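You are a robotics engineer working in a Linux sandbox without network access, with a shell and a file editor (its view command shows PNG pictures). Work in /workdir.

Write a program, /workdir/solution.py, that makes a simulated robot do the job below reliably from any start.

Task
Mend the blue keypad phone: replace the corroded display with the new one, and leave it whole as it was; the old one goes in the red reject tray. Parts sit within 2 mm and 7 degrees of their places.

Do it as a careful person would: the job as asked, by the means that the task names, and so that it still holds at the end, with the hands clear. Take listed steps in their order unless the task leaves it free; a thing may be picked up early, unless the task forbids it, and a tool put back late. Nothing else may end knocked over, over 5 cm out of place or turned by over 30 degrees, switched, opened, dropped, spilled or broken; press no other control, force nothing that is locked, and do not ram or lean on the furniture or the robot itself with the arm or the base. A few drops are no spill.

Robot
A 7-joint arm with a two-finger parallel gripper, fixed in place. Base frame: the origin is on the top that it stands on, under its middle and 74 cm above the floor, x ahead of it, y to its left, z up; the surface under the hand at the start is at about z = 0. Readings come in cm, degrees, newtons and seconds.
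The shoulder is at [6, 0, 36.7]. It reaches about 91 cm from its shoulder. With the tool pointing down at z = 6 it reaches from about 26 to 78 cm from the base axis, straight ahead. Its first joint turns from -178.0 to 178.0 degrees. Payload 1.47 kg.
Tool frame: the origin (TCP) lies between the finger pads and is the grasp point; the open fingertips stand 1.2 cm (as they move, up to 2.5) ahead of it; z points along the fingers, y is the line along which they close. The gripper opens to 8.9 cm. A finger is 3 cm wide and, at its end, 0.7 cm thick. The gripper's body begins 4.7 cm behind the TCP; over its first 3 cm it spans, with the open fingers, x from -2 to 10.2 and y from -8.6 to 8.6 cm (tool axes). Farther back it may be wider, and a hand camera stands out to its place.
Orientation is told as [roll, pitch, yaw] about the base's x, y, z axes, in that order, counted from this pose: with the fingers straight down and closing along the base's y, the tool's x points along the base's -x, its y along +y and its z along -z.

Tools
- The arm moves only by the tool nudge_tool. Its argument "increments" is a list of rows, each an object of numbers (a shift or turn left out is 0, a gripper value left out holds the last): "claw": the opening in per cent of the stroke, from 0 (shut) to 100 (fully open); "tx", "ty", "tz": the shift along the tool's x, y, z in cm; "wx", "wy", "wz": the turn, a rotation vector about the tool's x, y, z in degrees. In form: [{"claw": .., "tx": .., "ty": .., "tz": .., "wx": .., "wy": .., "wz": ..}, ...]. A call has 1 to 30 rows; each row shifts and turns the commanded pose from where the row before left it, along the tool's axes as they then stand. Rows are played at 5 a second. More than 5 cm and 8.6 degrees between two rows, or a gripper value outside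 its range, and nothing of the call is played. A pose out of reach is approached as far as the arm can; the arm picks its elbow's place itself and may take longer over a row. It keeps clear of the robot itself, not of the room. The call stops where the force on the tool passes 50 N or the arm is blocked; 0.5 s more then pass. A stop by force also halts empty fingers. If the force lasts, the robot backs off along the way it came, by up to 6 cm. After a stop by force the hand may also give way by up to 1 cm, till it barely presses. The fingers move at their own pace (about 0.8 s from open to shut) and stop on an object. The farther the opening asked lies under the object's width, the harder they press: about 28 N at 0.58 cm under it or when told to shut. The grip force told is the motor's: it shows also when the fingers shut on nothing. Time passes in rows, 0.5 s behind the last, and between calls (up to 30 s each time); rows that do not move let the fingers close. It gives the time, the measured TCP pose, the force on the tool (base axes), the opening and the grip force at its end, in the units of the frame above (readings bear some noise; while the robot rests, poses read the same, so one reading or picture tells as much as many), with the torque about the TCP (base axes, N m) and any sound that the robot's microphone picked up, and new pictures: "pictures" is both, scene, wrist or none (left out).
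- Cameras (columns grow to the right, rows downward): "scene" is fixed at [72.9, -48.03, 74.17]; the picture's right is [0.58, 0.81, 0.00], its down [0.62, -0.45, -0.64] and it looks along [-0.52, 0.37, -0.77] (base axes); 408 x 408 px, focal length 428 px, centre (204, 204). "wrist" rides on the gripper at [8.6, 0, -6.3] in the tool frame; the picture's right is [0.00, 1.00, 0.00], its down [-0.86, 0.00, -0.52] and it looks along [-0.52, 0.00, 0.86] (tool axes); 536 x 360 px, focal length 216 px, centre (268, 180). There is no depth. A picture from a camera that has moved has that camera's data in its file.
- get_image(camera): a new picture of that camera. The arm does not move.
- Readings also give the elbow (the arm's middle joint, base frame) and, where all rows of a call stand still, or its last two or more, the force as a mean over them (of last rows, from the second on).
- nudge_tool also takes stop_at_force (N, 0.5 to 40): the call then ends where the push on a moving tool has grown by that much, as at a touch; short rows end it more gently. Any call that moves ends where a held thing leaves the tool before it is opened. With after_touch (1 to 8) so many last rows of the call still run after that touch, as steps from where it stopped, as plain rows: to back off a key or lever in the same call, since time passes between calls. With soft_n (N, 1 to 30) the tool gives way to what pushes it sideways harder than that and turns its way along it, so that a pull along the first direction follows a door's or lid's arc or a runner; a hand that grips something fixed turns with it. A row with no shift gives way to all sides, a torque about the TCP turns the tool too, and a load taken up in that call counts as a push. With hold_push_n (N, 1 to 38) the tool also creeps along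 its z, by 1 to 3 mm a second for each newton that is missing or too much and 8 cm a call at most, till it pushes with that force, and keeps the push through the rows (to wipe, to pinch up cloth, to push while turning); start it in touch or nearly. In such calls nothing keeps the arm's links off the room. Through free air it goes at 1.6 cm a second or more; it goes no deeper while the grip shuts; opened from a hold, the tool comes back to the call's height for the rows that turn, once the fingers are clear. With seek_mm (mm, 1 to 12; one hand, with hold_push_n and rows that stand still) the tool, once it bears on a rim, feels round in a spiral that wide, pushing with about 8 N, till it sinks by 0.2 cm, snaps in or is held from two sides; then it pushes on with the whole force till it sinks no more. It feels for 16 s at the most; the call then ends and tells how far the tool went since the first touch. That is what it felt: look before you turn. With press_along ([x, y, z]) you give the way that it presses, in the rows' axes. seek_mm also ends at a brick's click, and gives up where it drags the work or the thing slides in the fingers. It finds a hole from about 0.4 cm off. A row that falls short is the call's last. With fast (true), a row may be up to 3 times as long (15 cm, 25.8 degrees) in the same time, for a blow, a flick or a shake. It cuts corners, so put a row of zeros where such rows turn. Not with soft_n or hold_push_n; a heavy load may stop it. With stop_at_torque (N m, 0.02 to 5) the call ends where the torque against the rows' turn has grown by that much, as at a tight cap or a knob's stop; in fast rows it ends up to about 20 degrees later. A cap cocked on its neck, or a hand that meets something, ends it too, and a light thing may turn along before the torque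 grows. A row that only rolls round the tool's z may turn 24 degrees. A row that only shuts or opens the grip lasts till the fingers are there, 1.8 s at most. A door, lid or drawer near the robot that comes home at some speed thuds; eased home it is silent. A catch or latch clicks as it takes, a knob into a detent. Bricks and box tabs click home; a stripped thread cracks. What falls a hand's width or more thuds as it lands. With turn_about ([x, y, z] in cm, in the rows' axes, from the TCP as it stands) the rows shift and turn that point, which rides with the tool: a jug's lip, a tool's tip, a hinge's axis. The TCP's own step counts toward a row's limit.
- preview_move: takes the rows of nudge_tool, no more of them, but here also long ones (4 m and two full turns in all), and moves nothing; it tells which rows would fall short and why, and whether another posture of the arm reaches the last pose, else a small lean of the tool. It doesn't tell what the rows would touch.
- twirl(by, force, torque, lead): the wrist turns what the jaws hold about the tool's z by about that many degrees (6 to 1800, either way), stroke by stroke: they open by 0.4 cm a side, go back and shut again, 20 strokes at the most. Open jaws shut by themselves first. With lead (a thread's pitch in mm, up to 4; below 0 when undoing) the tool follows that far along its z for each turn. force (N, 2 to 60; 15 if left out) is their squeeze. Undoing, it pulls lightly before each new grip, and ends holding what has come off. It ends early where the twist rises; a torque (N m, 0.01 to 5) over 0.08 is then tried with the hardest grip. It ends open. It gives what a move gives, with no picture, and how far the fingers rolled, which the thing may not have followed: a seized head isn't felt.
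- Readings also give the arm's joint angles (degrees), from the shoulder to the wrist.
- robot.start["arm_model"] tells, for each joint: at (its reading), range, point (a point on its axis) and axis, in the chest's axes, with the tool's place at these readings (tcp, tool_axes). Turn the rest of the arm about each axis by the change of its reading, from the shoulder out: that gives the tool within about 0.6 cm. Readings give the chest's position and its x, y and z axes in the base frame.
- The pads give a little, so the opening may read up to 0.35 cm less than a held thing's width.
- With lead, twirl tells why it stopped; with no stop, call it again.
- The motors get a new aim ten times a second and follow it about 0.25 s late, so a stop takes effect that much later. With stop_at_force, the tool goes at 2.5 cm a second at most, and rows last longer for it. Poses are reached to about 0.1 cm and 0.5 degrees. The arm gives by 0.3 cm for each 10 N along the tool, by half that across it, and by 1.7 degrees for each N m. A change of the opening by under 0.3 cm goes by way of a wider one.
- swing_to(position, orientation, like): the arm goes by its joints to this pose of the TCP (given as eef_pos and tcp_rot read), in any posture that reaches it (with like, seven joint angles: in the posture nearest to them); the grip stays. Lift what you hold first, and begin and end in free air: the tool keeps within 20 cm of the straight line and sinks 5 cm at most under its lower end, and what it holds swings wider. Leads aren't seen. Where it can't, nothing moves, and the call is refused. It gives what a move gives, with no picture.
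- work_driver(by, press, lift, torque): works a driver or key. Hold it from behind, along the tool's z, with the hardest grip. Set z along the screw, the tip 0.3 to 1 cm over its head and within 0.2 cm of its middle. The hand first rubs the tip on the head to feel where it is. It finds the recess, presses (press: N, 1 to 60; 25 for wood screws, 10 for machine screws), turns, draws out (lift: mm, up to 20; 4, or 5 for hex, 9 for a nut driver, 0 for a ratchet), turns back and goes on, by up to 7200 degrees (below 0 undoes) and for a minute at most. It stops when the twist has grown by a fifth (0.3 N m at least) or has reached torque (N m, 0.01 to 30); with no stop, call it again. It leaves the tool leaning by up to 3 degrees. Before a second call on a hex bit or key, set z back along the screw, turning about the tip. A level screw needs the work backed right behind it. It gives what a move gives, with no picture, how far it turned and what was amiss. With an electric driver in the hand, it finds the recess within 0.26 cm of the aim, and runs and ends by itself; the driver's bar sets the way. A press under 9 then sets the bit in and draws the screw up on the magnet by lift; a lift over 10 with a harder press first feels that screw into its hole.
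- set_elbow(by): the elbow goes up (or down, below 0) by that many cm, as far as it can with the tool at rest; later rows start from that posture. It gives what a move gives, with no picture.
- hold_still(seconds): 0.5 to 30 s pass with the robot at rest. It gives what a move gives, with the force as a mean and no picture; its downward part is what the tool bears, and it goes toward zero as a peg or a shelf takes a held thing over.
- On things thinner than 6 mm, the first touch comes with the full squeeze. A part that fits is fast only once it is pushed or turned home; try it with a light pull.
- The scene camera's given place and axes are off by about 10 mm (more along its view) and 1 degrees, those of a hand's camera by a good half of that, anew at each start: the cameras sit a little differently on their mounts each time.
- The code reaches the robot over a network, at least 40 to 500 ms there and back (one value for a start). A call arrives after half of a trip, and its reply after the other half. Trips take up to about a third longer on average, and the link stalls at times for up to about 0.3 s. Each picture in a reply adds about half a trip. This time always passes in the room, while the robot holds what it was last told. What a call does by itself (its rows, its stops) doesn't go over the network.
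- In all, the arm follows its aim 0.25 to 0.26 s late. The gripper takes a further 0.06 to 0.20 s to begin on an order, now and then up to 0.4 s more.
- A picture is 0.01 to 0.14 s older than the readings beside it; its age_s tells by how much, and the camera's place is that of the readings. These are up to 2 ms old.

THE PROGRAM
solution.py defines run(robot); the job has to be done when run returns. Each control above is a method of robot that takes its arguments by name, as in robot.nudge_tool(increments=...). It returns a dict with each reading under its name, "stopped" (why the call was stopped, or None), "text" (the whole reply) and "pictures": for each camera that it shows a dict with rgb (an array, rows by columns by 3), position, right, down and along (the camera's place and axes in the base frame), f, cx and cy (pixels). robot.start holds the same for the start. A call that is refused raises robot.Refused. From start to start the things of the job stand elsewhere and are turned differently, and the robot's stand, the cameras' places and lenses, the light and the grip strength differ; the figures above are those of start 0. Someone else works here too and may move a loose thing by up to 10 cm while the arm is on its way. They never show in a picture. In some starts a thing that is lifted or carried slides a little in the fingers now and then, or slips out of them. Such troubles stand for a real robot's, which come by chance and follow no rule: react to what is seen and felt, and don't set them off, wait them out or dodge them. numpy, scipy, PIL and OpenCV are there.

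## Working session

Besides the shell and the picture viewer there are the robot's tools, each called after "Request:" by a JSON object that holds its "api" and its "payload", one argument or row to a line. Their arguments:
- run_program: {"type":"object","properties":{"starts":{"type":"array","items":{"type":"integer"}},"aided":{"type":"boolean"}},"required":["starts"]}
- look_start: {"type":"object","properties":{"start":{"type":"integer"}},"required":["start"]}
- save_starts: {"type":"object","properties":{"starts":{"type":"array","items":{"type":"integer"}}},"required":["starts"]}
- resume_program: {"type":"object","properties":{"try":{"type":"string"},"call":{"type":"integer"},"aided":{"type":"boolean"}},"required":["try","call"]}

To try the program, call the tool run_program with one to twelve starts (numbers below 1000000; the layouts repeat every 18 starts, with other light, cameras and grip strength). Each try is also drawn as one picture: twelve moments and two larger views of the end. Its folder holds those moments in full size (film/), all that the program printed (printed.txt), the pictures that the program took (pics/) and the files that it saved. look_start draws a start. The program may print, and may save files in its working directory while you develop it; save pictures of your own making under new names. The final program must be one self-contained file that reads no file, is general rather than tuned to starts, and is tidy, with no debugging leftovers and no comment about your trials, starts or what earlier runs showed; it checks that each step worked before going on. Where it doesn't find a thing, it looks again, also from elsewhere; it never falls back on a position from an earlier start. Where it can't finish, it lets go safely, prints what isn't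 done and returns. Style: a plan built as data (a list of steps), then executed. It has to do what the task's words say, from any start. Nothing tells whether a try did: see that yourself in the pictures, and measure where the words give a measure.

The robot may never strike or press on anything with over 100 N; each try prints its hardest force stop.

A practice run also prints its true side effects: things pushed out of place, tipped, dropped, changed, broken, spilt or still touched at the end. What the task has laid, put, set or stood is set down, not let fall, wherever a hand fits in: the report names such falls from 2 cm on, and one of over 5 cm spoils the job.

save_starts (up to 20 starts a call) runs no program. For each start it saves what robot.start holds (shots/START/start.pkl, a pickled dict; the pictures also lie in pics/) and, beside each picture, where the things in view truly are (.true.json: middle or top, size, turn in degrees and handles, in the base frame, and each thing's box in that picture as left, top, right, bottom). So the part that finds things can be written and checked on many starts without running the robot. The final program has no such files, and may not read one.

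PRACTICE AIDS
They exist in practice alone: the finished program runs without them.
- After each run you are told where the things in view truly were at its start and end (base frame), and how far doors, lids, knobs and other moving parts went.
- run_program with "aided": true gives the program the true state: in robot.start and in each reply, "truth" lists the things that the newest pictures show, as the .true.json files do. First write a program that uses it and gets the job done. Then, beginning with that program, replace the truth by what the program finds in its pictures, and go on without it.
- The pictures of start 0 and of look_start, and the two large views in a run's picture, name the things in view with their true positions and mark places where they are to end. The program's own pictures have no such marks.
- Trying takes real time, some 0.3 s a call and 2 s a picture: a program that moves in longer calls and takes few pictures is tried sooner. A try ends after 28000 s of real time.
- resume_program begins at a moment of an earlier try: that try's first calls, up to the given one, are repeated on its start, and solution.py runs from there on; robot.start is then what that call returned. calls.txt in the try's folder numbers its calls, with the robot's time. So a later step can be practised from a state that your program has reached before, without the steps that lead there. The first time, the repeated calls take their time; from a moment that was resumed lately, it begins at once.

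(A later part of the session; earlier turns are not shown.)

```bash
cd /workdir && wc -l src/* && cat src/p1*.py src/p2*.py
```

```text
  184 src/p1.py
  281 src/p2.py
  248 src/p3.py
  249 src/p4.py
  444 src/p5.py
 1406 total
"""Mend the blue keypad phone: swap its corroded display for the new one and close it again.

Lengths are in cm, angles in degrees and forces in newtons.  Poses are 4 x 4 matrices in the
robot's base frame.  The frame of a thing lies in the middle of its underside, with x along it.
"""
import contextlib
import itertools
from collections import namedtuple

import cv2
import numpy as np
from scipy.optimize import least_squares
from scipy.spatial.transform import Rotation

RANDOM = np.random.default_rng(1)


class Trouble(Exception):
    """Something that keeps a step from being done."""


class Slip(Trouble):
    """The held part has left the fingers."""


class Lost(Trouble):
    """A thing was not found, wherever it was looked for."""


# ---------------------------------------------------------------- poses

def twist(vector):
    """Pose(s) from a shift and a rotation vector."""
    vector = np.asarray(vector, float)
    result = np.zeros(vector.shape[:-1] + (4, 4))
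    result[..., :3, :3] = Rotation.from_rotvec(vector[..., 3:], degrees=True).as_matrix()
    result[..., :3, 3] = vector[..., :3]
    result[..., 3, 3] = 1
    return result


def pose(x=0.0, y=0.0, z=0.0, roll=0.0, pitch=0.0, yaw=0.0):
    return twist([x, y, z, roll, pitch, yaw])


def inverse(frame):
    return np.linalg.inv(frame)


def offset(origin, frame):
    """Shift and rotation vector that lead from origin to frame, in origin's axes."""
    step = inverse(origin) @ frame
    return np.r_[step[:3, 3], Rotation.from_matrix(step[:3, :3]).as_rotvec(degrees=True)]


def place(frame, points):
    """Points given in a frame (or in many frames), seen from outside it."""
    return points @ np.swapaxes(frame[..., :3, :3], -1, -2) + frame[..., None, :3, 3]


def raised(frame, height):
    return pose(z=height) @ frame


def heading(frame):
    return np.degrees(np.arctan2(frame[1, 0], frame[0, 0]))


def tilt(frame):
    return np.degrees(np.arccos(min(1.0, abs(frame[2, 2]))))


def levelled(frame, height=0.0):
    return pose(frame[0, 3], frame[1, 3], height, yaw=heading(frame))


def distance(first, second):
    return np.linalg.norm(first[:3, 3] - second[:3, 3])


# ---------------------------------------------------------------- what the things look like

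# A block's top shows its colour.  Its outline is "sharp" (good for measuring), "faint" or None.
Block = namedtuple("Block", "colour x y z outline corner", defaults=("sharp", 0.0))


def spaced(low, high, step):
    """Middles of equal cells, about one step long, between low and high."""
    count = max(1, int(round((high - low) / step)))
    return low + (np.arange(count) + 0.5) * (high - low) / count


def rim(block, step):
    """Points along the outline of a block, each with its outward direction."""
    (x0, x1), (y0, y1), corner = block.x, block.y, block.corner
    if 2 * corner >= x1 - x0 - 1e-6:
        angles = np.radians(np.arange(0, 360, 45))
        return [((x0 + x1) / 2 + corner * c, (y0 + y1) / 2 + corner * s, c, s)
                for c, s in zip(np.cos(angles), np.sin(angles))]
    cut = max(corner, 0.15)
    along = spaced(x0 + cut, x1 - cut, step) if x1 - x0 > 2 * cut else []
    across = spaced(y0 + cut, y1 - cut, 0.7 * step) if y1 - y0 > 2 * cut else []
    return ([(x, y, 0, side) for x in along for y, side in ((y0, -1), (y1, 1))]
            + [(x, y, side, 0) for y in across for x, side in ((x0, -1), (x1, 1))])


class Shape:
    """A thing made of blocks: coloured spots and edges to see it by, and solids to keep clear of."""

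    def __init__(self, blocks, clue, step, solids=None, frame=np.eye(4)):
        self.clue, self.frame = clue, frame
        self.solids = np.array([block[1:4] for block in solids or blocks if block.z[1] > block.z[0]])
        spots, colours, edges = [], [], []
        for index, block in enumerate(blocks):
            grain = step / 2 if block.colour == clue and np.ptp(block.x) < 2 * step else step
            for x, y in itertools.product(spaced(*block.x, grain), spaced(*block.y, grain)):
                covered = any(b.x[0] - 0.1 < x < b.x[1] + 0.1 and b.y[0] - 0.1 < y < b.y[1] + 0.1
                              for b in blocks[index + 1:])
                if block.colour and not covered:
                    spots.append((x, y, block.z[1]))
                    colours.append(block.colour)
            for x, y, out_x, out_y in rim(block, 0.7 * step) if block.outline else []:
                wall, sharp = block.z[1] - block.z[0], block.outline == "sharp"
                edges.append((x, y, block.z[1], out_x, out_y, -wall, sharp, index))
                if wall:
                    edges.append((x, y, block.z[0], out_x, out_y, wall, sharp, index))
        edges = np.array(edges)
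        self.spots, self.colours = place(frame, np.array(spots)), np.array(colours)
        self.edges = place(frame, edges[:, :3])
        self.outward = np.c_[edges[:, 3:5], np.zeros(len(edges))] @ frame[:3, :3].T
        self.along = np.cross(frame[:3, 2], self.outward)
        self.wall = edges[:, 5]
        self.sharp = edges[:, 6] > 0
        self.block = edges[:, 7]


def span(first, second):
    return min(first, second), max(first, second)


def slots(height):
    return [Block(None, (x - 0.07, x + 0.07), (-0.65, 0.65), (height, height), "faint")
            for x in (-4.7, -4.3, -3.9, -3.5, -3.1)]


CORNERS = list(itertools.product((-1, 1), repeat=2))
PLATE = Block("dark", (-9, 9), (-5, 5), (0, 0.7), corner=0.6)
SCREWS = [Block(None, span(7.82 * a, 8.4 * a), span(3.82 * b, 4.4 * b), (0.83, 0.83), corner=0.29)
          for a, b in CORNERS]
GUIDES = [Block("amber", span(x0 * a, x1 * a), span(y0 * b, y1 * b), (1.76, 1.76))
          for x0, x1, y0, y1 in ((6.21, 6.66, 1.12, 2.75), (4.53, 6.16, 2.78, 3.25)) for a, b in CORNERS]
FASCIA = Block(None, (-6.1, 6.1), (-2.7, 2.7), (0.8, 2.0), None)
KEYPAD = Block(None, (0.3, 4.9), (-2.1, 2.1), (2.0, 2.5), None)
PINS = [Block(None, (x - 0.15, x + 0.15), (y - 0.15, y + 0.15), (2.0, 2.8), None)
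        for x, y in ((-0.3, 1.7), (5.3, -1.3))]
LID = Block("blue", (-6.1, 6.1), (-2.7, 2.7), (0.07, 0.7), corner=0.8)
TAB = Block("orange", (1.39, 2.14), (-1.03, 1.03), (0.47, 0.47))

PHONE = Shape([PLATE] + SCREWS + [LID._replace(z=(3.37, 4.0))], "blue", 1.0,
              [PLATE, FASCIA, KEYPAD] + PINS + [guide._replace(z=(0.8, 1.8)) for guide in GUIDES])
COVER = Shape([LID, Block("light", (0.7, 3.2), (-0.15, 0.15), (0.8, 0.8), "faint")] + slots(0.8), "blue", 0.8)
HOUSING = Shape([Block("grey", (-6.1, 6.1), (-2.7, 2.7), (-0.1, 1.34), corner=0.8),
                 Block(None, (-0.9, -0.06), (-1.9, 1.9), (1.4, 1.9), None),
                 Block("purple", (-0.06, 4.5), (-1.9, 1.9), (1.4, 1.87))] + slots(1.4), "purple", 0.8)
BOARD = Shape([Block("red", (-5.5, 5.7), (-2.25, 2.25), (0, 0.04)),
               Block("light", (-2.2, 0.2), (-1.9, 0.7), (0.32, 0.32)),
               Block("light", (1.1, 3.7), (0.06, 1.75), (0.26, 0.26)),
               Block(None, (-4.7, -2.9), (-0.9, 0.9), (0.1, 0.6), None),
               Block("dark", (-4.2, -3.4), (-0.4, 0.4), (0.6, 0.6), None)], "red", 0.7)
OLD_DISPLAY = Shape([Block("stained", (-2.2, 2.2), (-1.9, 1.9), (-0.03, 0.41)), TAB], "orange", 0.5)
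NEW_DISPLAY = Shape([Block("light", (-2.2, 2.2), (-1.9, 1.9), (-0.03, 0.41)), TAB], "orange", 0.5)
STAND = Shape([Block("light", (-3.5, 3.5), (-3.0, 3.0), (0, 0.5)),
               Block("light", (-1.6, 1.6), (-1.2, 1.2), (0.5, 1.1))], "light", 1.0)
TRAY = Shape([Block("red", (-6, 6), (-4.5, 4.5), (0, 2.0), corner=1.0)], "red", 1.0,
             [Block(None, (-6, 6), (-4.5, 4.5), (0, 0.4))]
             + [Block(None, span(5.6 * a, 6 * a), (-4.5, 4.5), (0, 2.0)) for a in (-1, 1)]
             + [Block(None, (-6, 6), span(4.1 * a, 4.5 * a), (0, 2.0)) for a in (-1, 1)])
LEAFLET = Shape([Block("table", (-21, 21), (-3, 0), (0, 0), None),
                 Block("paper", (-21, 21), (0.1, 9.7), (0, 0), "faint"),
                 Block("dark", (-14.5, -5.3), (3.3, 6.7), (0, 0), None),
                 Block("blue", (-13.5, -6.7), (5.5, 7.7), (0, 0), None),
                 Block("dark", (4.0, 16.3), (1.4, 8.2), (0, 0)),
                 Block("blue", (5.9, 14.3), (2.9, 6.7), (0, 0))], "blue", 1.2,
                [Block(None, (-21, 21), (0, 30.5), (-8, 0))], pose(roll=61))


# ---------------------------------------------------------------- seeing

# Ranges of log(red / green), log(blue / green) and log brightness, counted from the table top's,
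# then the width of the fade beyond them and the weight of that colour as evidence.
PALETTE = {
    "table": ((-0.03, 0.05), (-0.07, 0.04), (-0.9, 0.3), 0.04, 1.0),
    "paper": ((-0.09, 0.0), (0.06, 0.19), (-0.45, 0.7), 0.04, 1.0),
    "light": ((-0.1, 0.0), (0.06, 0.22), (-0.8, 0.7), 0.06, 1.0),
    "grey": ((-0.12, -0.03), (0.12, 0.26), (-0.95, 0.1), 0.06, 1.0),
    "dark": ((-0.18, 0.0), (0.12, 0.4), (-3.0, -0.85), 0.1, 1.0),
    "blue": ((-0.6, -0.26), (0.45, 0.9), (-1.7, 0.1), 0.12, 1.5),
    "purple": ((0.03, 0.5), (0.3, 1.0), (-1.7, 0.1), 0.1, 2.0),
    "red": ((0.4, 1.5), (-0.15, 0.25), (-1.9, 0.1), 0.15, 1.5),
    "orange": ((0.27, 0.6), (-1.4, -0.15), (-1.2, 0.3), 0.1, 3.0),
    "rust": ((0.14, 0.4), (-0.35, -0.05), (-1.5, -0.4), 0.06, 1.0),
    "verdigris": ((-0.55, -0.18), (-0.08, 0.16), (-1.4, -0.1), 0.06, 1.0),
}
TABLE_TONE = np.array([0.08, -0.2, 5.15])
FAINT_EDGE = 0.035
REACH = 85


def tones(rgb):
    logs = np.log(rgb + 8.0)
    return np.dstack([logs[..., 0] - logs[..., 1], logs[..., 2] - logs[..., 1], logs.mean(axis=2)])


def sample(image, pixels, method=cv2.INTER_LINEAR):
    """Values of an image at a 2-D array of pixel places; zero outside it."""
    return cv2.remap(image, (pixels - 0.5).astype(np.float32), None, method)


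class Camera:
    """What has been learnt about a camera: the error of its given pose and the table's tone in it."""

    def __init__(self):
        self.error = np.eye(4)
        self.table = TABLE_TONE.copy()


class View:
    """One picture, with the maps that poses are judged by."""

    def __init__(self, picture, camera):
        self.camera = camera
        self.given = np.eye(4)
        self.given[:3, :3] = Rotation.from_matrix(
            np.array([picture[axis] for axis in ("right", "down", "along")]).T).as_matrix()
        self.given[:3, 3] = picture["position"]
        self.focal, self.centre = picture["f"], np.array([picture["cx"], picture["cy"]])
        self.rgb = cv2.GaussianBlur(np.asarray(picture["rgb"], np.float32), (0, 0), 0.6)
        self.tones = tones(self.rgb)
        self.open = np.ones(self.rgb.shape[:2], np.float32)
        self.maps = {}

    @property
    def frame(self):
        return self.given @ self.camera.error

    def project(self, points, frame=np.eye(4), eye=None):
        seen = place(inverse(self.frame if eye is None else eye) @ frame, points)
        return np.where(seen[..., 2:] > 0.5,
                        self.centre + self.focal * seen[..., :2] / np.maximum(seen[..., 2:], 0.5), -99.0)

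    def lift(self, pixels, height):
        """Points at the given heights that show at these pixels; nan where there are none."""
        rays = np.c_[(pixels - self.centre) / self.focal, np.ones(len(pixels))] @ self.frame[:3, :3].T
        reach = (height - self.frame[2, 3]) / np.where(rays[:, 2] < -0.05, rays[:, 2], np.nan)
        return self.frame[:3, 3] + rays * reach[:, None]

    def hide(self, corners, margin):
        """Leave out the part of the picture that a convex body covers."""
        seen = place(inverse(self.frame), corners)
        pixels = self.centre + self.focal * seen[:, :2] / np.maximum(seen[:, 2:], 0.5)
        hull = cv2.convexHull(np.round(pixels).astype(np.int32))
        cv2.fillConvexPoly(self.open, hull, 0)
        cv2.polylines(self.open, [hull], True, 0, 2 * margin + 1)
        self.maps.clear()

    def learn_table(self, phone):
        """Take the table's tone from a ring around the phone's fixture."""
        ring = np.array([(x, y, 0) for x, y, _, _ in rim(PLATE._replace(x=(-12, 12), y=(-8, 8)), 0.5)])
        pixels = self.project(ring, phone)
        found = sample(self.tones, pixels[None])[0]
        found = found[self.shows(pixels) & (np.abs(found - TABLE_TONE) < [0.2, 0.25, 1.0]).all(axis=1)]
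        if len(found) > 20:
            self.camera.table = np.median(found, axis=0)
            self.maps.clear()

    def shows(self, pixels):
        return sample(self.open, pixels[None])[0] > 0.99

    def reference(self):
        """Tone of the table top in this picture, whose exposure may differ from the last one's."""
        if "reference" not in self.maps:
            alike = np.abs(self.tones[..., :2] - self.camera.table[:2]).max(axis=2) < 0.04
            level = np.percentile(self.tones[alike, 2], 65) if alike.mean() > 0.03 else self.camera.table[2]
            self.maps["reference"] = np.r_[self.camera.table[:2], level].astype(np.float32)
        return self.maps["reference"]

    def share(self, colour):
        """From 0 to 1, how well each pixel matches a colour."""
        if colour == "stained":
            stains = np.maximum(self.share("rust"), self.share("verdigris"))
            return cv2.dilate(cv2.blur(stains, (2, 2)), np.ones((7, 7)))
        *ranges, fade, _ = PALETTE[colour]
        low, high = np.array(ranges, np.float32).T + self.reference()
        beyond = np.maximum(low - self.tones, self.tones - high) * np.float32([1, 1, 0.3])
        return np.clip(1 - beyond.max(axis=2) / fade, 0, 1)

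    def evidence(self, colour, blur):
        """From -1 to 1, how much each pixel speaks for a colour; 0 where the hand is in the way."""
        if (colour, blur) not in self.maps:
            self.maps[colour, blur] = cv2.GaussianBlur((2 * self.share(colour) - 1) * self.open, (0, 0), blur)
        return self.maps[colour, blur]

    def contrast(self, blur):
        """Products of the picture's gradients (xx, xy, yy), which give the contrast across any line."""
        if blur not in self.maps:
            smooth = cv2.GaussianBlur(self.rgb, (0, 0), blur) * (1 + blur) / np.exp(self.reference()[2]) / 2
            down, right = np.gradient(smooth, axis=(0, 1))
            products = np.dstack([(a * b).mean(axis=2) for a, b in ((right, right), (right, down), (down, down))])
            self.maps[blur] = np.where(self.open[..., None] > 0, products,
                                       np.float32([1, 0, 1]) * FAINT_EDGE ** 2).astype(np.float32)
        return self.maps[blur]


def visible_edges(shape, frame, view):
    """Indices of the edge points that a view shows, with their pixels and the edges' normals there."""
    pixels = view.project(shape.edges, frame)
    run = view.project(shape.edges + 0.05 * shape.along, frame) - pixels
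    normals = run[:, ::-1] * [1, -1] / np.maximum(np.linalg.norm(run, axis=1, keepdims=True), 1e-9)
    other_end = view.project(shape.edges + shape.wall[:, None] * shape.frame[:3, 2], frame)
    wall_pixels = np.abs(((other_end - pixels) * normals).sum(axis=1))
    facing = ((place(inverse(frame), view.frame[None, :3, 3]) - shape.edges) * shape.outward).sum(axis=1) > 0
    seen = np.where(shape.wall > 0, facing, (shape.wall == 0) | ~facing | (wall_pixels > 3.5))
    index = np.flatnonzero(seen & view.shows(pixels + 3 * normals) & view.shows(pixels - 3 * normals))
    return index, pixels[index], normals[index]


def colour_score(shape, frames, view, blur):
    pixels = view.project(shape.spots, frames)
    total, weights = 0.0, 0.0
    for colour in np.unique(shape.colours):
        chosen = shape.colours == colour
        weight = PALETTE[colour][-1] if colour in PALETTE else 1.0
        total = total + weight * sample(view.evidence(colour, blur), pixels[:, chosen]).sum(axis=1)
        weights += weight * chosen.sum()
    return total / weights


def edge_score(shape, frames, view, blur):
    """Mean contrast, from 0 to 1, across the edges; the first frame decides which of them show."""
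    index, _, normals = visible_edges(shape, frames[0], view)
    if len(index) < 8:
        return np.zeros(len(frames))
    products = sample(view.contrast(blur), view.project(shape.edges[index], frames))
    mix = np.c_[normals[:, 0] ** 2, 2 * normals[:, 0] * normals[:, 1], normals[:, 1] ** 2]
    strength = np.sqrt(np.maximum((products * mix).sum(axis=2), 0))
    return (strength / (strength + FAINT_EDGE)).mean(axis=1)


def match(shape, frames, views, blur):
    """How well a shape in each of these poses explains the views: about 1 if it is there, 0 if not."""
    return np.mean([0.5 * colour_score(shape, frames, view, blur) + edge_score(shape, frames, view, blur)
                    for view in views], axis=0)


def climb(shape, start, views, spread, rounds=8, count=250):
    """Random search around a pose, narrowing round by round."""
    best, cover = np.zeros(6), np.diag(np.square(spread))
    for blur in np.geomspace(3.0, 0.8, 3).repeat(rounds // 3 + 1)[-rounds:]:
        trials = RANDOM.multivariate_normal(best, cover, count)
        trials[0] = best
        scores = match(shape, start @ twist(trials), views, blur) - 0.002 * np.square(trials / spread).sum(axis=1)
        elite = trials[np.argsort(-scores)[:count // 12]]
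        best = elite[:count // 25].mean(axis=0)
        cover = 0.8 * (elite - best).T @ (elite - best) / len(elite) + 0.15 * cover
    return start @ twist(best)


def measure_edges(shape, frame, view, reach):
    """Edge points of the shape, with the places and normals of the picture's edges next to them."""
    index, pixels, normals = visible_edges(shape, frame, view)
    keep = shape.sharp[index]
    index, pixels, normals = index[keep], pixels[keep], normals[keep]
    if not len(index):
        return index, pixels, normals
    steps = np.arange(-reach - 1, reach + 1.01, 0.25)
    lines = pixels[:, None] + steps[:, None] * normals[:, None]
    sideways = (normals[:, ::-1] * [1, -1])[:, None]
    profile = np.mean([sample(view.rgb, lines + s * sideways, cv2.INTER_CUBIC) for s in (-1.5, 0, 1.5)], axis=0)
    slope = np.linalg.norm(profile[:, 4:] - profile[:, :-4], axis=2) / np.exp(view.reference()[2])
    before, middle, after, steps = slope[:, :-2], slope[:, 1:-1], slope[:, 2:], steps[3:-3]
    merit = np.where((middle >= before) & (middle > after), middle * np.exp(-np.square(steps / reach)), 0)
    row, peak = np.arange(len(index)), merit.argmax(axis=1)
    bend = np.minimum((before - 2 * middle + after)[row, peak], -1e-9)
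    shift = steps[peak] + 0.125 * np.clip((before - after)[row, peak] / bend, -1, 1)
    keep = merit[row, peak] > FAINT_EDGE
    return index[keep], (pixels + shift[:, None] * normals)[keep], normals[keep]


def edge_errors(shape, frame, view, measured, eye=None):
    index, pixels, normals = measured
    return ((view.project(shape.edges[index], frame, eye) - pixels) * normals).sum(axis=1)


def polish(shape, frame, views, prior, spread):
    """Least-squares fit of the edges, held to a prior pose as firmly as its spread says."""
    for reach in (2.5, 2.0, 1.5):
        measured = [measure_edges(shape, frame, view, reach) for view in views]

        def errors(step):
            trial = frame @ twist(step)
            misses = np.concatenate([edge_errors(shape, trial, *pair) for pair in zip(views, measured)])
            return np.r_[misses / np.sqrt(np.hypot(misses, 0.5) / 0.5), offset(prior, trial) / spread]

        frame = frame @ twist(least_squares(errors, np.zeros(6), x_scale=[1, 1, 1, 10, 10, 10], max_nfev=8).x)
    return frame


def quality(shape, frame, views):
    return match(shape, frame[None], views, 0.8)[0]


def track(shape, start, views, spread):
    """Pose of a shape that should be near the given one, and how well it matches there."""
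    frame = polish(shape, climb(shape, start, views, np.array(spread)), views, start, np.array(spread))
    return frame, quality(shape, frame, views)


def guesses(shape, view, heights, count=4000):
    """Level poses, turned at random, that put the shape's telling colour where the view has it."""
    _, blobs = cv2.connectedComponents((view.evidence(shape.clue, 0.8) > 0.2).astype(np.uint8))
    rows, columns = np.nonzero(blobs)
    if not len(rows):
        return np.zeros((0, 4, 4))
    odds = np.bincount(blobs.ravel())[blobs[rows, columns]] ** -0.5
    chosen = RANDOM.choice(len(rows), count, p=odds / odds.sum())
    frames = twist(np.outer(RANDOM.uniform(-180, 180, count), [0, 0, 0, 0, 0, 1]))
    arms = np.einsum("kij,kj->ki", frames[:, :3, :3], RANDOM.choice(shape.spots[shape.colours == shape.clue], count))
    levels = RANDOM.choice(heights, count) + arms[:, 2]
    frames[:, :3, 3] = view.lift(np.c_[columns[chosen], rows[chosen]] + 0.5, levels) - arms
    return frames[np.hypot(frames[:, 0, 3], frames[:, 1, 3]) < REACH]


def search(shape, view, heights, spread, count=3):
    """Likely poses of a shape anywhere in a view, best first, each with its quality."""
    trials, found = guesses(shape, view, heights), []
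    if not len(trials):
        return found
    trials = trials[np.argsort(-colour_score(shape, trials, view, 2.0))[:150]].repeat(12, axis=0)
    trials = trials @ twist(RANDOM.normal(size=(len(trials), 6)) * spread)
    trials = trials[np.argsort(-colour_score(shape, trials, view, 1.5))]
    while len(trials) and len(found) < count:
        first = trials[0]
        found.append(track(shape, first, [view], spread))
        near = np.linalg.norm(trials[:, :2, 3] - first[:2, 3], axis=1) < np.ptp(shape.spots[:, 1])
        trials = trials[~near | (trials[:, :3, 0] @ first[:3, 0] < 0.7)]
    return sorted(found, key=lambda result: -result[1])


def calibrate(views, phone):
    """Fit the camera's error and the phone's pose to views from several sides; gives the pose."""
    camera, slack = views[0].camera, np.array([0.6, 0.6, 0.6, 0.8, 0.8, 0.8])
    frames = [track(PHONE, phone, [view], (0.8, 0.8, 0.5, 1, 1, 2))[0] for view in views]
    for _ in range(3):
        measured = [measure_edges(PHONE, frame, view, 1.5) for frame, view in zip(frames, views)]

        def errors(step):
            error, trial = camera.error @ twist(step[:6]), phone @ pose(step[6], step[7], yaw=step[8])
            misses = [edge_errors(PHONE, trial, view, edges, view.given @ error)
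                      for view, edges in zip(views, measured)]
            return np.concatenate([*misses, 0.3 * offset(np.eye(4), error) / slack])

        step = least_squares(errors, np.zeros(9), loss="soft_l1", f_scale=0.4).x
        camera.error, phone = camera.error @ twist(step[:6]), phone @ pose(step[6], step[7], yaw=step[8])
        frames = [phone] * len(views)
    return phone
```

```bash
cd /workdir && cat src/p3*.py src/p4*.py
```

```text
# ---------------------------------------------------------------- the hand, its reach and its room

STROKE = 8.9
SHOULDER = np.array([6.0, 0.0, 36.7])
DOWN = pose(roll=180)
SINK = np.array([0, 0, -1.0])
HAND = [((-2, 2), (-5.5, 5.5), (-7.7, -4.7)),       # palm
        ((-5.2, 3.8), (-5.2, 5.2), (-15, -7.7)),    # motor
        ((3.8, 10.6), (-1.6, 1.6), (-9.3, -5.5)),   # camera
        ((-5.5, 5.5), (-5.5, 5.5), (-31, -15))]     # wrist
SIGHT = [((x - 0.8, x + 0.8), (-1.2, 1.2), (z - 0.8, z + 0.8)) for x, z in ((7, -4.7), (5.5, -3.2), (4, -1.7))]
PEDESTAL = [((-13.3, 13.3), (-11.3, 21), (6.3, 10)), ((-8, 8), (-8, 8), (0, 6.3)), ((0, 12), (-6, 6), (10, 45))]
Boxes = namedtuple("Boxes", "centres axes halves")


def fingertip(width):
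    """How far the fingertips stand ahead of the TCP at this opening."""
    return np.interp(width, [0, 2.67, 4.01, 4.87, 5.81, 7.1, STROKE], [2.43, 2.5, 2.42, 2.33, 2.15, 1.85, 1.22])


def fingers(width):
    tip, gap = fingertip(width), width / 2
    return [((-1.5, 1.5), span(side * gap, side * (gap + thickness)), (tip - back, tip - front))
            for side in (-1, 1) for thickness, front, back in ((0.7, 0, 1.2), (1.3, 1.2, 4.0), (4.0, 4.0, 9.0))]


def corners(extent):
    return np.array(list(itertools.product(*extent)), float)


def boxes(frames, extents, margin=0.0):
    """The boxes that these extents make in each of the frames."""
    frames, extents = np.reshape(frames, (-1, 4, 4)), np.asarray(extents, float)
    return Boxes(place(frames, extents.mean(axis=2)).reshape(-1, 3),
                 frames[:, :3, :3].repeat(len(extents), axis=0),
                 np.tile(np.ptp(extents, axis=2) / 2 + margin, (len(frames), 1)))


def collides(frames, extents, obstacles, margin=0.0):
    """For each frame, whether a box that rides on it meets an obstacle (separating axis test)."""
    riders = boxes(frames, extents, margin)
    sizes = [np.einsum("kij,kj->ki", np.abs(group.axes), group.halves) for group in (riders, obstacles)]
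    gaps = obstacles.centres - riders.centres[:, None]
    i, j = np.nonzero((np.abs(gaps) < sizes[0][:, None] + sizes[1]).all(axis=2))
    own, other = riders.axes[i].swapaxes(1, 2), obstacles.axes[j].swapaxes(1, 2)
    axes = np.concatenate([own, other, np.cross(own[:, :, None], other[:, None]).reshape(-1, 9, 3)], axis=1)
    depth = (np.abs(axes @ riders.axes[i]) @ riders.halves[i][..., None]
             + np.abs(axes @ obstacles.axes[j]) @ obstacles.halves[j][..., None]
             - np.abs(axes @ gaps[i, j][..., None]))
    hit = np.zeros(len(riders.centres), bool)
    hit[i[(depth > -1e-9).all(axis=(1, 2))]] = True
    return hit.reshape(-1, len(extents)).any(axis=1)


def in_reach(frames):
    """Whether the arm can fold enough for each tool pose, without its elbow sticking far out behind."""
    upper_arm, forearm, hand, wrist_offset = 29.8, 35.1, 24.7, 7.6
    axis = frames[:, :3, 2]
    wrist = frames[:, :3, 3] - hand * axis - SHOULDER
    aside = wrist - axis * (wrist * axis).sum(axis=1, keepdims=True)
    wrist -= wrist_offset * aside / np.linalg.norm(aside, axis=1, keepdims=True)
    gap = np.linalg.norm(wrist, axis=1)
    bend = np.arccos(np.clip((upper_arm ** 2 + gap ** 2 - forearm ** 2) / (2 * upper_arm * gap), -1, 1))
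    overhang = -upper_arm * np.cos(np.arcsin(wrist[:, 2] / gap) + bend)
    return (gap > 14.1) & (gap < 61) & (overhang < 12) & (np.abs(polar(frames)[:, 5]) < 168)


# ---------------------------------------------------------------- ways for the hand

def polar(frames):
    """Bearing, radius and height about the first joint, two leans, and the camera's turn from outward."""
    x, y = frames[..., 0, 3] - SHOULDER[0], frames[..., 1, 3] - SHOULDER[1]
    bearing = np.degrees(np.arctan2(y, x))[..., None]
    turns = Rotation.from_matrix((twist(bearing * [0, 0, 0, 0, 0, -1]) @ frames @ DOWN)[..., :3, :3])
    return np.concatenate([bearing, np.stack([np.hypot(x, y), frames[..., 2, 3]], axis=-1),
                           turns.as_euler("XYZ", degrees=True)], axis=-1)


def from_polar(stations):
    swing = Rotation.from_rotvec(stations[..., :1] * [0, 0, 1], degrees=True)
    points = swing.apply(stations[..., [1, 0, 2]] * [1, 0, 1]) + SHOULDER * [1, 1, 0]
    turns = swing * Rotation.from_euler("XYZ", stations[..., 3:], degrees=True)
    return twist(np.concatenate([points, turns.as_rotvec(degrees=True)], axis=-1)) @ DOWN


def effort(first, second):
    """Length of the way between two polar stations, with four degrees counting as a centimetre."""
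    change = second - first
    length = np.linalg.norm([np.radians(change[0]) * max(first[1], second[1]), change[1], change[2]])
    return max(length, np.linalg.norm(change[3:] + [0, 0, change[0]]) / 4)


def legs(stations):
    """Closely spaced poses from each polar station to the next."""
    return [from_polar(np.linspace(first, second, int(1.25 * effort(first, second)) + 2)[1:])
            for first, second in zip(stations, stations[1:]) if effort(first, second) > 0.01]


def routes(start, goal):
    """Ways from one pose to another: the direct one first, then higher and farther from the base."""
    first, last, ways = polar(start), polar(goal), {}
    for rise, radius in itertools.product((-50, 0, 0.7, 1.5, 3, 6, 12), (0, 20, 23, 27, 33)):
        level = max(first[2], last[2]) + rise
        out, back = (np.r_[end[0], max(end[1], radius), max(end[2], level), end[3:]] for end in (first, last))
        for turn in ([], [np.r_[out[:3], back[3:]]], [np.r_[back[:3], out[3:]]]):
            stations = np.array([first, out, *turn, back, last])
            ways[stations.tobytes()] = (sum(map(effort, stations, stations[1:])) + 3 * max(rise, 0), stations)
    return (legs(stations) for _, stations in sorted(ways.values(), key=lambda way: way[0]))


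def line(start, goal, step):
    """Evenly spaced poses on the straight line from start to goal."""
    change = offset(start, goal)
    count = int(max(np.linalg.norm(change[:3]) / step, np.linalg.norm(change[3:]) / 4)) + 1
    return start @ twist(np.outer(np.arange(1, count + 1) / count, change))


def thinned(start, frames, step, turn):
    """As few of the frames as keep every step and turn within these limits."""
    kept = [start]
    for frame, following in zip(frames, frames[1:]):
        change = offset(kept[-1], following)
        if np.linalg.norm(change[:3]) > step or np.linalg.norm(change[3:]) > turn:
            kept.append(frame)
    return kept[1:] + [frames[-1]]


# ---------------------------------------------------------------- the robot

class Arm:
    """The robot's controls in terms of poses, with its latest readings."""

    def __init__(self, robot):
        self.robot = robot
        self.wrist, self.scene = Camera(), Camera()
        self.snaps = 0
        self.read(robot.start)

    def listen(self, reply):
        self.snaps += any(row.startswith("heard") and "snap" in row for row in reply["text"].splitlines())
        return reply

    def read(self, reply):
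        turn = Rotation.from_euler("xyz", reply["tcp_rot"], degrees=True).as_rotvec(degrees=True)
        self.pose = twist(np.r_[reply["eef_pos"], turn]) @ pose(pitch=180)
        self.width, self.joints = reply["width"], np.array(reply["joint angles"])
        self.listen(reply)

    def rows(self, frames):
        return [dict(zip(("tx", "ty", "tz", "wx", "wy", "wz"), map(float, offset(before, after))))
                for before, after in zip([self.pose, *frames], frames)]

    def play(self, rows, **options):
        """Play rows; tells whether they were stopped."""
        for first in range(0, len(rows), 30):
            reply = self.robot.nudge_tool(increments=rows[first:first + 30], **options)
            self.read(reply)
            if reply["stopped"]:
                if "left the tool" in reply["stopped"]:
                    raise Slip("the part slipped out of the fingers")
                return True
        return False

    def follow(self, frames):
        if self.play(self.rows(frames)) or distance(self.pose, frames[-1]) > 0.8:
            raise Trouble("the hand did not get where it was sent")

    def move(self, goal, step=1.0):
        self.follow(line(self.pose, goal, step))

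    def drive(self, way, step):
        """Follow the legs of a route, with a short rest at each corner so that it is not cut."""
        frames = [self.pose]
        for leg in way:
            frames += thinned(frames[-1], leg, step, 8) + [leg[-1]]
        if way:
            self.follow(frames[1:-1])

    def can_drive(self, way):
        frames = np.concatenate([self.pose[None], *way])
        for coarseness in (1, 1.5, 2.5, 4):
            sparse = thinned(self.pose, frames, 4 * coarseness, 15 * coarseness)
            if len(sparse) <= 30:
                return "would fall short" not in self.listen(self.robot.preview_move(increments=self.rows(sparse)))
        return False

    def feel(self, goal, direction, beyond, force=2.5):
        """Go to a pose and a little beyond, slowly at the end, until a touch; tells whether one came."""
        near, far = (pose(*(length * np.asarray(direction))) @ goal for length in (-0.5, beyond))
        if (near[:3, 3] - self.pose[:3, 3]) @ direction > 0:
            frames = [*line(self.pose, near, 0.45), *line(near, far, 0.1)]
        else:
            frames = line(self.pose, far, 0.1)
        return self.play(self.rows(frames), stop_at_force=force)

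    def shift(self, vector):
        """The row for a shift that is given in the base frame."""
        return dict(zip(("tx", "ty", "tz"), map(float, vector @ self.pose[:3, :3])))

    def sink(self, depth, force=2.5):
        """Go straight down in steps so small that the hand keeps its line; tells whether it touched."""
        return self.play([self.shift(0.1 * SINK)] * round(depth / 0.1), stop_at_force=force)

    def line_up(self, goal, held):
        """Dip to a goal for the held part from just above, until the part is right on it."""
        self.move(raised(goal @ inverse(held), 0.3))
        touched = self.sink(0.3)
        for _ in range(6):
            miss = goal[:3, 3] - (self.pose @ held)[:3, 3]
            if touched or np.hypot(*miss[:2]) < 0.035:
                return
            touched = self.play([self.shift(miss * [0.6, 0.6, 1] - 0.3 * SINK)] + [self.shift(0.1 * SINK)] * 3,
                                stop_at_force=2.5)

    def unwind(self):
        """Turn elbow and wrist back into the arm's upright plane, a little at a time, with the tool at rest."""
        bearing, radius, *_, turn = polar(self.pose)
        angles = Rotation.from_matrix((self.pose @ pose(pitch=180))[:3, :3]).as_euler("xyz", degrees=True)
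        for _ in range(5 if radius > 21 else 0):
            joints, folds = self.joints, np.cos(np.radians(self.joints))
            change = [bearing, joints[1] * folds[2], 0, joints[3], 0, joints[5] * folds[4], -turn] - joints
            if np.abs(change).max() < 28:
                return
            try:
                self.read(self.robot.swing_to(position=self.pose[:3, 3].tolist(), orientation=angles.tolist(),
                                              like=(joints + change * min(1, 35 / np.abs(change).max())).tolist()))
            except self.robot.Refused:
                return
            if np.abs(self.joints - joints).max() < 8:
                return

    def set_opening(self, width):
        self.play([{"claw": float(np.clip(100 * width / STROKE, 0, 100))}] * 2)

    def view(self, picture):
        """A picture of the wrist camera, with the fingers left out."""
        view = View(picture, self.wrist)
        for extent in fingers(self.width):
            view.hide(place(self.pose, corners(extent)), 4)
        return view

    def look(self):
        return self.view(self.listen(self.robot.get_image(camera="wrist"))["pictures"]["wrist"])

    def look_from_afar(self):
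        return View(self.listen(self.robot.get_image(camera="scene"))["pictures"]["scene"], self.scene)


# ---------------------------------------------------------------- the things and how to hold them

# A grip closes on "width" with the fingertips "tip" above the part's underside, at (x, y) in its frame.
# It closes across the part, or "endwise"; with "feel" the fingertips first touch down on what is below.
Grip = namedtuple("Grip", "width tip x y endwise lean feel cost", defaults=(0.0, 0.0, False, 0, False, 0.0))
Grasp = namedtuple("Grasp", "grip frame opening")
LEANS = (-45, -35, -25, -15, 15, 25, 35, 45)


def long_grips(width, tips):
    return [Grip(width, tip, x, cost=abs(x) + rank) for rank, tip in enumerate(tips)
            for x in (0, -1.2, 1.2, -2.5, 2.5, -4, 4)]


BOARD_GRIPS = (long_grips(4.5, (-0.35, -0.15)) + [Grip(2.6, 0.12, -1.0, -0.6, feel=True, cost=2.5)]
               + [Grip(4.5, 0.05, lean=lean, feel=True, cost=5) for lean in (-20, 20)])
DISPLAY_GRIPS = [grip._replace(width=width, endwise=endwise, cost=grip.cost + endwise)
                 for width, endwise in ((3.8, False), (4.4, True))
                 for grip in [Grip(0, 0.15, x, cost=abs(x)) for x in (0, -1.2, 1.2)] + [Grip(0, 0.3, cost=2)]
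                 + [Grip(0, tip, lean=lean, cost=2 + abs(lean + 5) / 15 + 2 * tip)
                    for tip in (-0.45, 0.08) for lean in LEANS]]


def grasps(grips):
    """Tool poses in the part's frame for each grip, from either end, with a wide and a narrow opening."""
    for grip, side, play in itertools.product(grips, (0, 180), (1.0, 0.5)):
        anchor = 1.5 * grip.lean / 45
        height = grip.tip + (1.5 - abs(anchor)) * np.sin(np.radians(abs(grip.lean)))
        frame = (pose(yaw=90 * grip.endwise) @ pose(grip.x, grip.y, height, yaw=side) @ pose(pitch=grip.lean)
                 @ DOWN @ pose(x=-anchor, z=-fingertip(grip.width)))
        yield Grasp(grip._replace(cost=grip.cost + 2 * (1 - play)), frame, grip.width + play)


def fits_phone(grip):
    """Whether a part held this way can be put into the phone."""
    return not (grip.endwise or grip.lean or grip.feel) and abs(grip.x) < 0.3 * grip.width


class Seat:
    """A part's place in the phone, and how the hand camera saw it there from the tool pose that took it out."""

    def __init__(self, frame, latches=False):
        self.frame, self.latches = frame, latches
        self.seen = self.tool = None


class Thing:
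    """Something on the bench: its look, its latest pose and, for a part of the phone, its seat."""

    def __init__(self, name, shape, margin=0.05, grips=(), seat=None):
        self.name, self.shape, self.margin = name, shape, margin
        self.grasps, self.seat = list(grasps(grips)), seat
        self.frame = None
        self.sure = self.seated = False

    def solids(self):
        return self.frame @ self.shape.frame, self.shape.solids

    def corners(self):
        frame, extents = self.solids()
        return place(frame, np.concatenate([corners(extent) for extent in extents]))


Load = namedtuple("Load", "part grasp held")
TRAY_FLOOR, STAND_TOP = 0.4, 1.3
BACK = pose(z=-3.5)
CELL = 0.5
CRUISE = 2.9


class Bench:
    """Where everything is, and where there is room."""

    def __init__(self):
        window = Seat(pose(-3, 0, 2.0))
        self.phone = Thing("phone", PHONE)
        self.cover = Thing("battery cover", COVER, 0.05, long_grips(5.6, (0.1, 0.4)), Seat(pose(z=3.3), True))
        self.housing = Thing("inner housing", HOUSING, 0.05, long_grips(5.4, (0.4, 0.8)), Seat(pose(z=1.9), True))
        self.board = Thing("circuit board", BOARD, 0.05, BOARD_GRIPS, Seat(pose(z=2.5)))
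        self.old_display = Thing("corroded display", OLD_DISPLAY, 0.05, DISPLAY_GRIPS, window)
        self.new_display = Thing("new display", NEW_DISPLAY, 0.05, DISPLAY_GRIPS, window)
        self.stand = Thing("display stand", STAND, 0.1)
        self.tray = Thing("reject tray", TRAY, 0.2)
        self.leaflet = Thing("leaflet", LEAFLET, 1.0)
        self.things = list(vars(self).values())
        steps = np.arange(-REACH, REACH, CELL)
        self.cells = np.dstack([*np.meshgrid(steps, steps), np.zeros((len(steps),) * 2)])
        self.table = np.zeros(self.cells.shape[:2], bool)

    def others(self, thing):
        return [other for other in self.things if other is not thing and other.frame is not None]

    def resting(self, part, frame):
        """The level pose that a measured one stands for, if the part lies flat on something known; else None."""
        heights = np.array([0, *([TRAY_FLOOR, STAND_TOP, OnBattery.REST[2, 3], part.seat.frame[2, 3]] if part.seat else [])])
        height = heights[np.argmin(np.abs(heights - frame[2, 3]))]
        return levelled(frame, height) if abs(height - frame[2, 3]) < 0.2 and tilt(frame) < 4.5 else None

    def obstacles(self, skip=None, floor=0.0):
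        groups = [boxes(np.eye(4), PEDESTAL + [((-200, 200), (-200, 200), (-10, floor))])]
        groups += [boxes(*thing.solids(), thing.margin) for thing in self.others(skip)]
        return Boxes(*map(np.concatenate, zip(*groups)))

    def has_room(self, tools, part, *widths):
        """For each tool pose, whether the hand can be there and see the part between its fingers."""
        hand = HAND + SIGHT + [extent for width in widths for extent in fingers(width)]
        return in_reach(tools) & ~collides(tools, hand, self.obstacles(part))

    def passable(self, tools, width, load):
        """For each tool pose, whether hand and load pass well clear of everything, and above all loose things."""
        margin = 0.3
        obstacles = self.obstacles(load and load.part, CRUISE - margin)
        blocked = collides(tools, HAND + fingers(width), obstacles, margin)
        if load:
            blocked |= collides(tools @ load.held, load.part.shape.solids, obstacles, margin)
        return in_reach(tools) & ~blocked

    def ways(self, start, goal, width, load=None):
        """Free routes from start to goal.  A hand that starts in a tight spot may first work out of it."""
        if self.passable(goal[None], width, load)[0]:
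            for way in routes(start, goal):
                free = self.passable(np.concatenate([*way, goal[None]]), width, load)
                if free[min(np.argmax(free), 4):].all():
                    yield way

    def over(self, tool, load):
        """The lowest pose straight above this one at which the load can be carried, or None."""
        tools = np.array([raised(tool, height) for height in np.arange(0.9, 5, 0.25)])
        free = self.passable(tools, load.grasp.grip.width, load)
        return raised(tools[np.argmax(free)], 0.1) if free.any() else None

    def chart(self, view):
        """Note where a view shows bare table top."""
        pixels = view.project(self.cells.reshape(-1, 3)).reshape(*self.table.shape, 2)
        steep = np.linalg.norm(self.cells - view.frame[:3, 3], axis=2) < 2.5 * view.frame[2, 3]
        self.table |= steep & (sample(view.evidence("table", 1.0), pixels) > 0.3)

    def room(self, part, frames, taken=()):
        """How far the part, lying in each of these poses, would be from other things and the table's edge."""
        free = cv2.morphologyEx(self.table.astype(np.uint8), cv2.MORPH_CLOSE, np.ones((3, 3)))
        for outline in [thing.corners() for thing in self.others(part)] + list(taken):
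            cv2.fillConvexPoly(free, cv2.convexHull(np.round((outline[:, :2] + REACH) / CELL).astype(np.int32)), 0)
        gaps = CELL * cv2.distanceTransform(free, cv2.DIST_L2, 5)
        return sample(gaps, (place(frames, part.shape.edges[::2])[..., :2] + REACH) / CELL + 0.5).min(axis=1)

    def parking(self, part, taken=()):
        """Free places on the table for a part, the best first: near, roomy and in line with the phone."""
        steps = np.arange(-42, 42, 1.5)
        spots = np.array(list(itertools.product(steps, steps, [0], [0], [0], (0, -35, 35, -70, 70, 90, 180))))
        frames = self.phone.frame @ twist(spots)
        room = self.room(part, frames, taken)
        detour = np.linalg.norm(frames[:, :2, 3] - part.frame[:2, 3], axis=1) + np.hypot(*spots[:, :2].T)
        cost = detour / 2 + 5 * np.maximum(0, 3.5 - room) + np.abs(spots[:, 5]) / 5
        usable = np.flatnonzero((room > 1.5) & (polar(frames @ DOWN)[:, 1] > 22))
        return frames[usable[np.argsort(cost[usable])][:1500]]


# ---------------------------------------------------------------- where parts are to go

class Target:
    """A place for a part: the poses that will do, and a test whether the part is there."""
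    base = None
    exact = False

    def __init__(self, bench, part):
        self.bench, self.part = bench, part

    def approaches(self, goals, load):
        """Goals at which the hand has room, no two alike, each with the tool pose to carry the load to."""
        bench, grasp = self.bench, load.grasp
        tools = raised(goals @ inverse(load.held), 0.1 if self.exact else 0.6)
        goals = goals[bench.has_room(tools, self.part, grasp.grip.width, grasp.opening)
                      & bench.has_room(tools @ BACK, self.part, grasp.opening)
                      & (self.exact | (np.abs(polar(tools)[:, 5]) < 120))]
        while len(goals):
            goal = goals[0]
            over = bench.over(goal @ inverse(load.held), load)
            if over is not None:
                yield goal, over
            apart = np.linalg.norm(goals[:, :3, 3] - goal[:3, 3], axis=1)
            goals = goals[(apart > 0.9) | (goals[:, :3, 0] @ goal[:3, 0] < 0.9)]


class OnTable(Target):
    def goals(self):
        """The cover leaves the nearest place to the housing, which comes out after it."""
        bench, taken = self.bench, []
        if self.part is bench.cover and bench.housing.seated:
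            taken = [place(spot, HOUSING.edges) for spot in bench.parking(bench.housing)[:1]]
        return bench.parking(self.part, taken)

    def reached(self):
        frame = self.part.frame
        return frame[2, 3] < 0.25 and tilt(frame) < 3 and self.bench.room(self.part, frame[None])[0] > 1.0


class OnBattery(Target):
    """The thin board rests on the battery, where the fingers can get below its edges again."""
    REST = pose(1.8, 0, 2.0)

    def __init__(self, bench, part):
        super().__init__(bench, part)
        self.base = bench.housing

    def goals(self):
        return np.array([self.base.frame @ self.REST @ pose(yaw=yaw) for yaw in (0, 180)])

    def reached(self):
        x, y, z = offset(self.base.frame @ self.REST, self.part.frame)[:3]
        return abs(x) < 1.5 and abs(y) < 1.0 and abs(z) < 0.3 and tilt(self.part.frame) < 3


class InTray(Target):
    def __init__(self, bench, part):
        super().__init__(bench, part)
        self.base = bench.tray

    def inside(self, frames, margin):
        outline = place(inverse(self.base.frame) @ frames, self.part.shape.edges)
        return (np.abs(outline) < [5.7 - margin, 4.2 - margin, 1.6]).all(axis=(-2, -1))

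    def goals(self):
        spots = np.array(list(itertools.product(np.arange(-3, 3.1, 0.5), np.arange(-1.5, 1.6, 0.5), [TRAY_FLOOR],
                                                [0], [0], range(0, 360, 30))))
        frames = self.base.frame @ twist(spots)
        turn = np.degrees(np.arccos(np.clip(frames[:, :3, 0] @ self.part.frame[:3, 0], -1, 1)))
        order = np.argsort(np.hypot(*spots[:, :2].T) + turn / 60)
        return frames[order][self.inside(frames[order], 0.5)]

    def reached(self):
        return self.inside(self.part.frame, -0.3) and self.part.frame[2, 3] > TRAY_FLOOR / 2


class InPhone(Target):
    exact = True

    def goals(self):
        return (self.bench.phone.frame @ self.part.seat.frame)[None]

    def miss(self, frame):
        """By how much a pose is off the seat: sideways and upward at the worst point, and upward on average."""
        edges = self.part.shape.edges
        shift = place(inverse(self.part.seat.seen) @ frame, edges) - edges
        return np.linalg.norm(shift[:, :2], axis=1).max(), shift[:, 2].max(), shift[:, 2].mean()

    def reached(self):
        return self.part.seated
```

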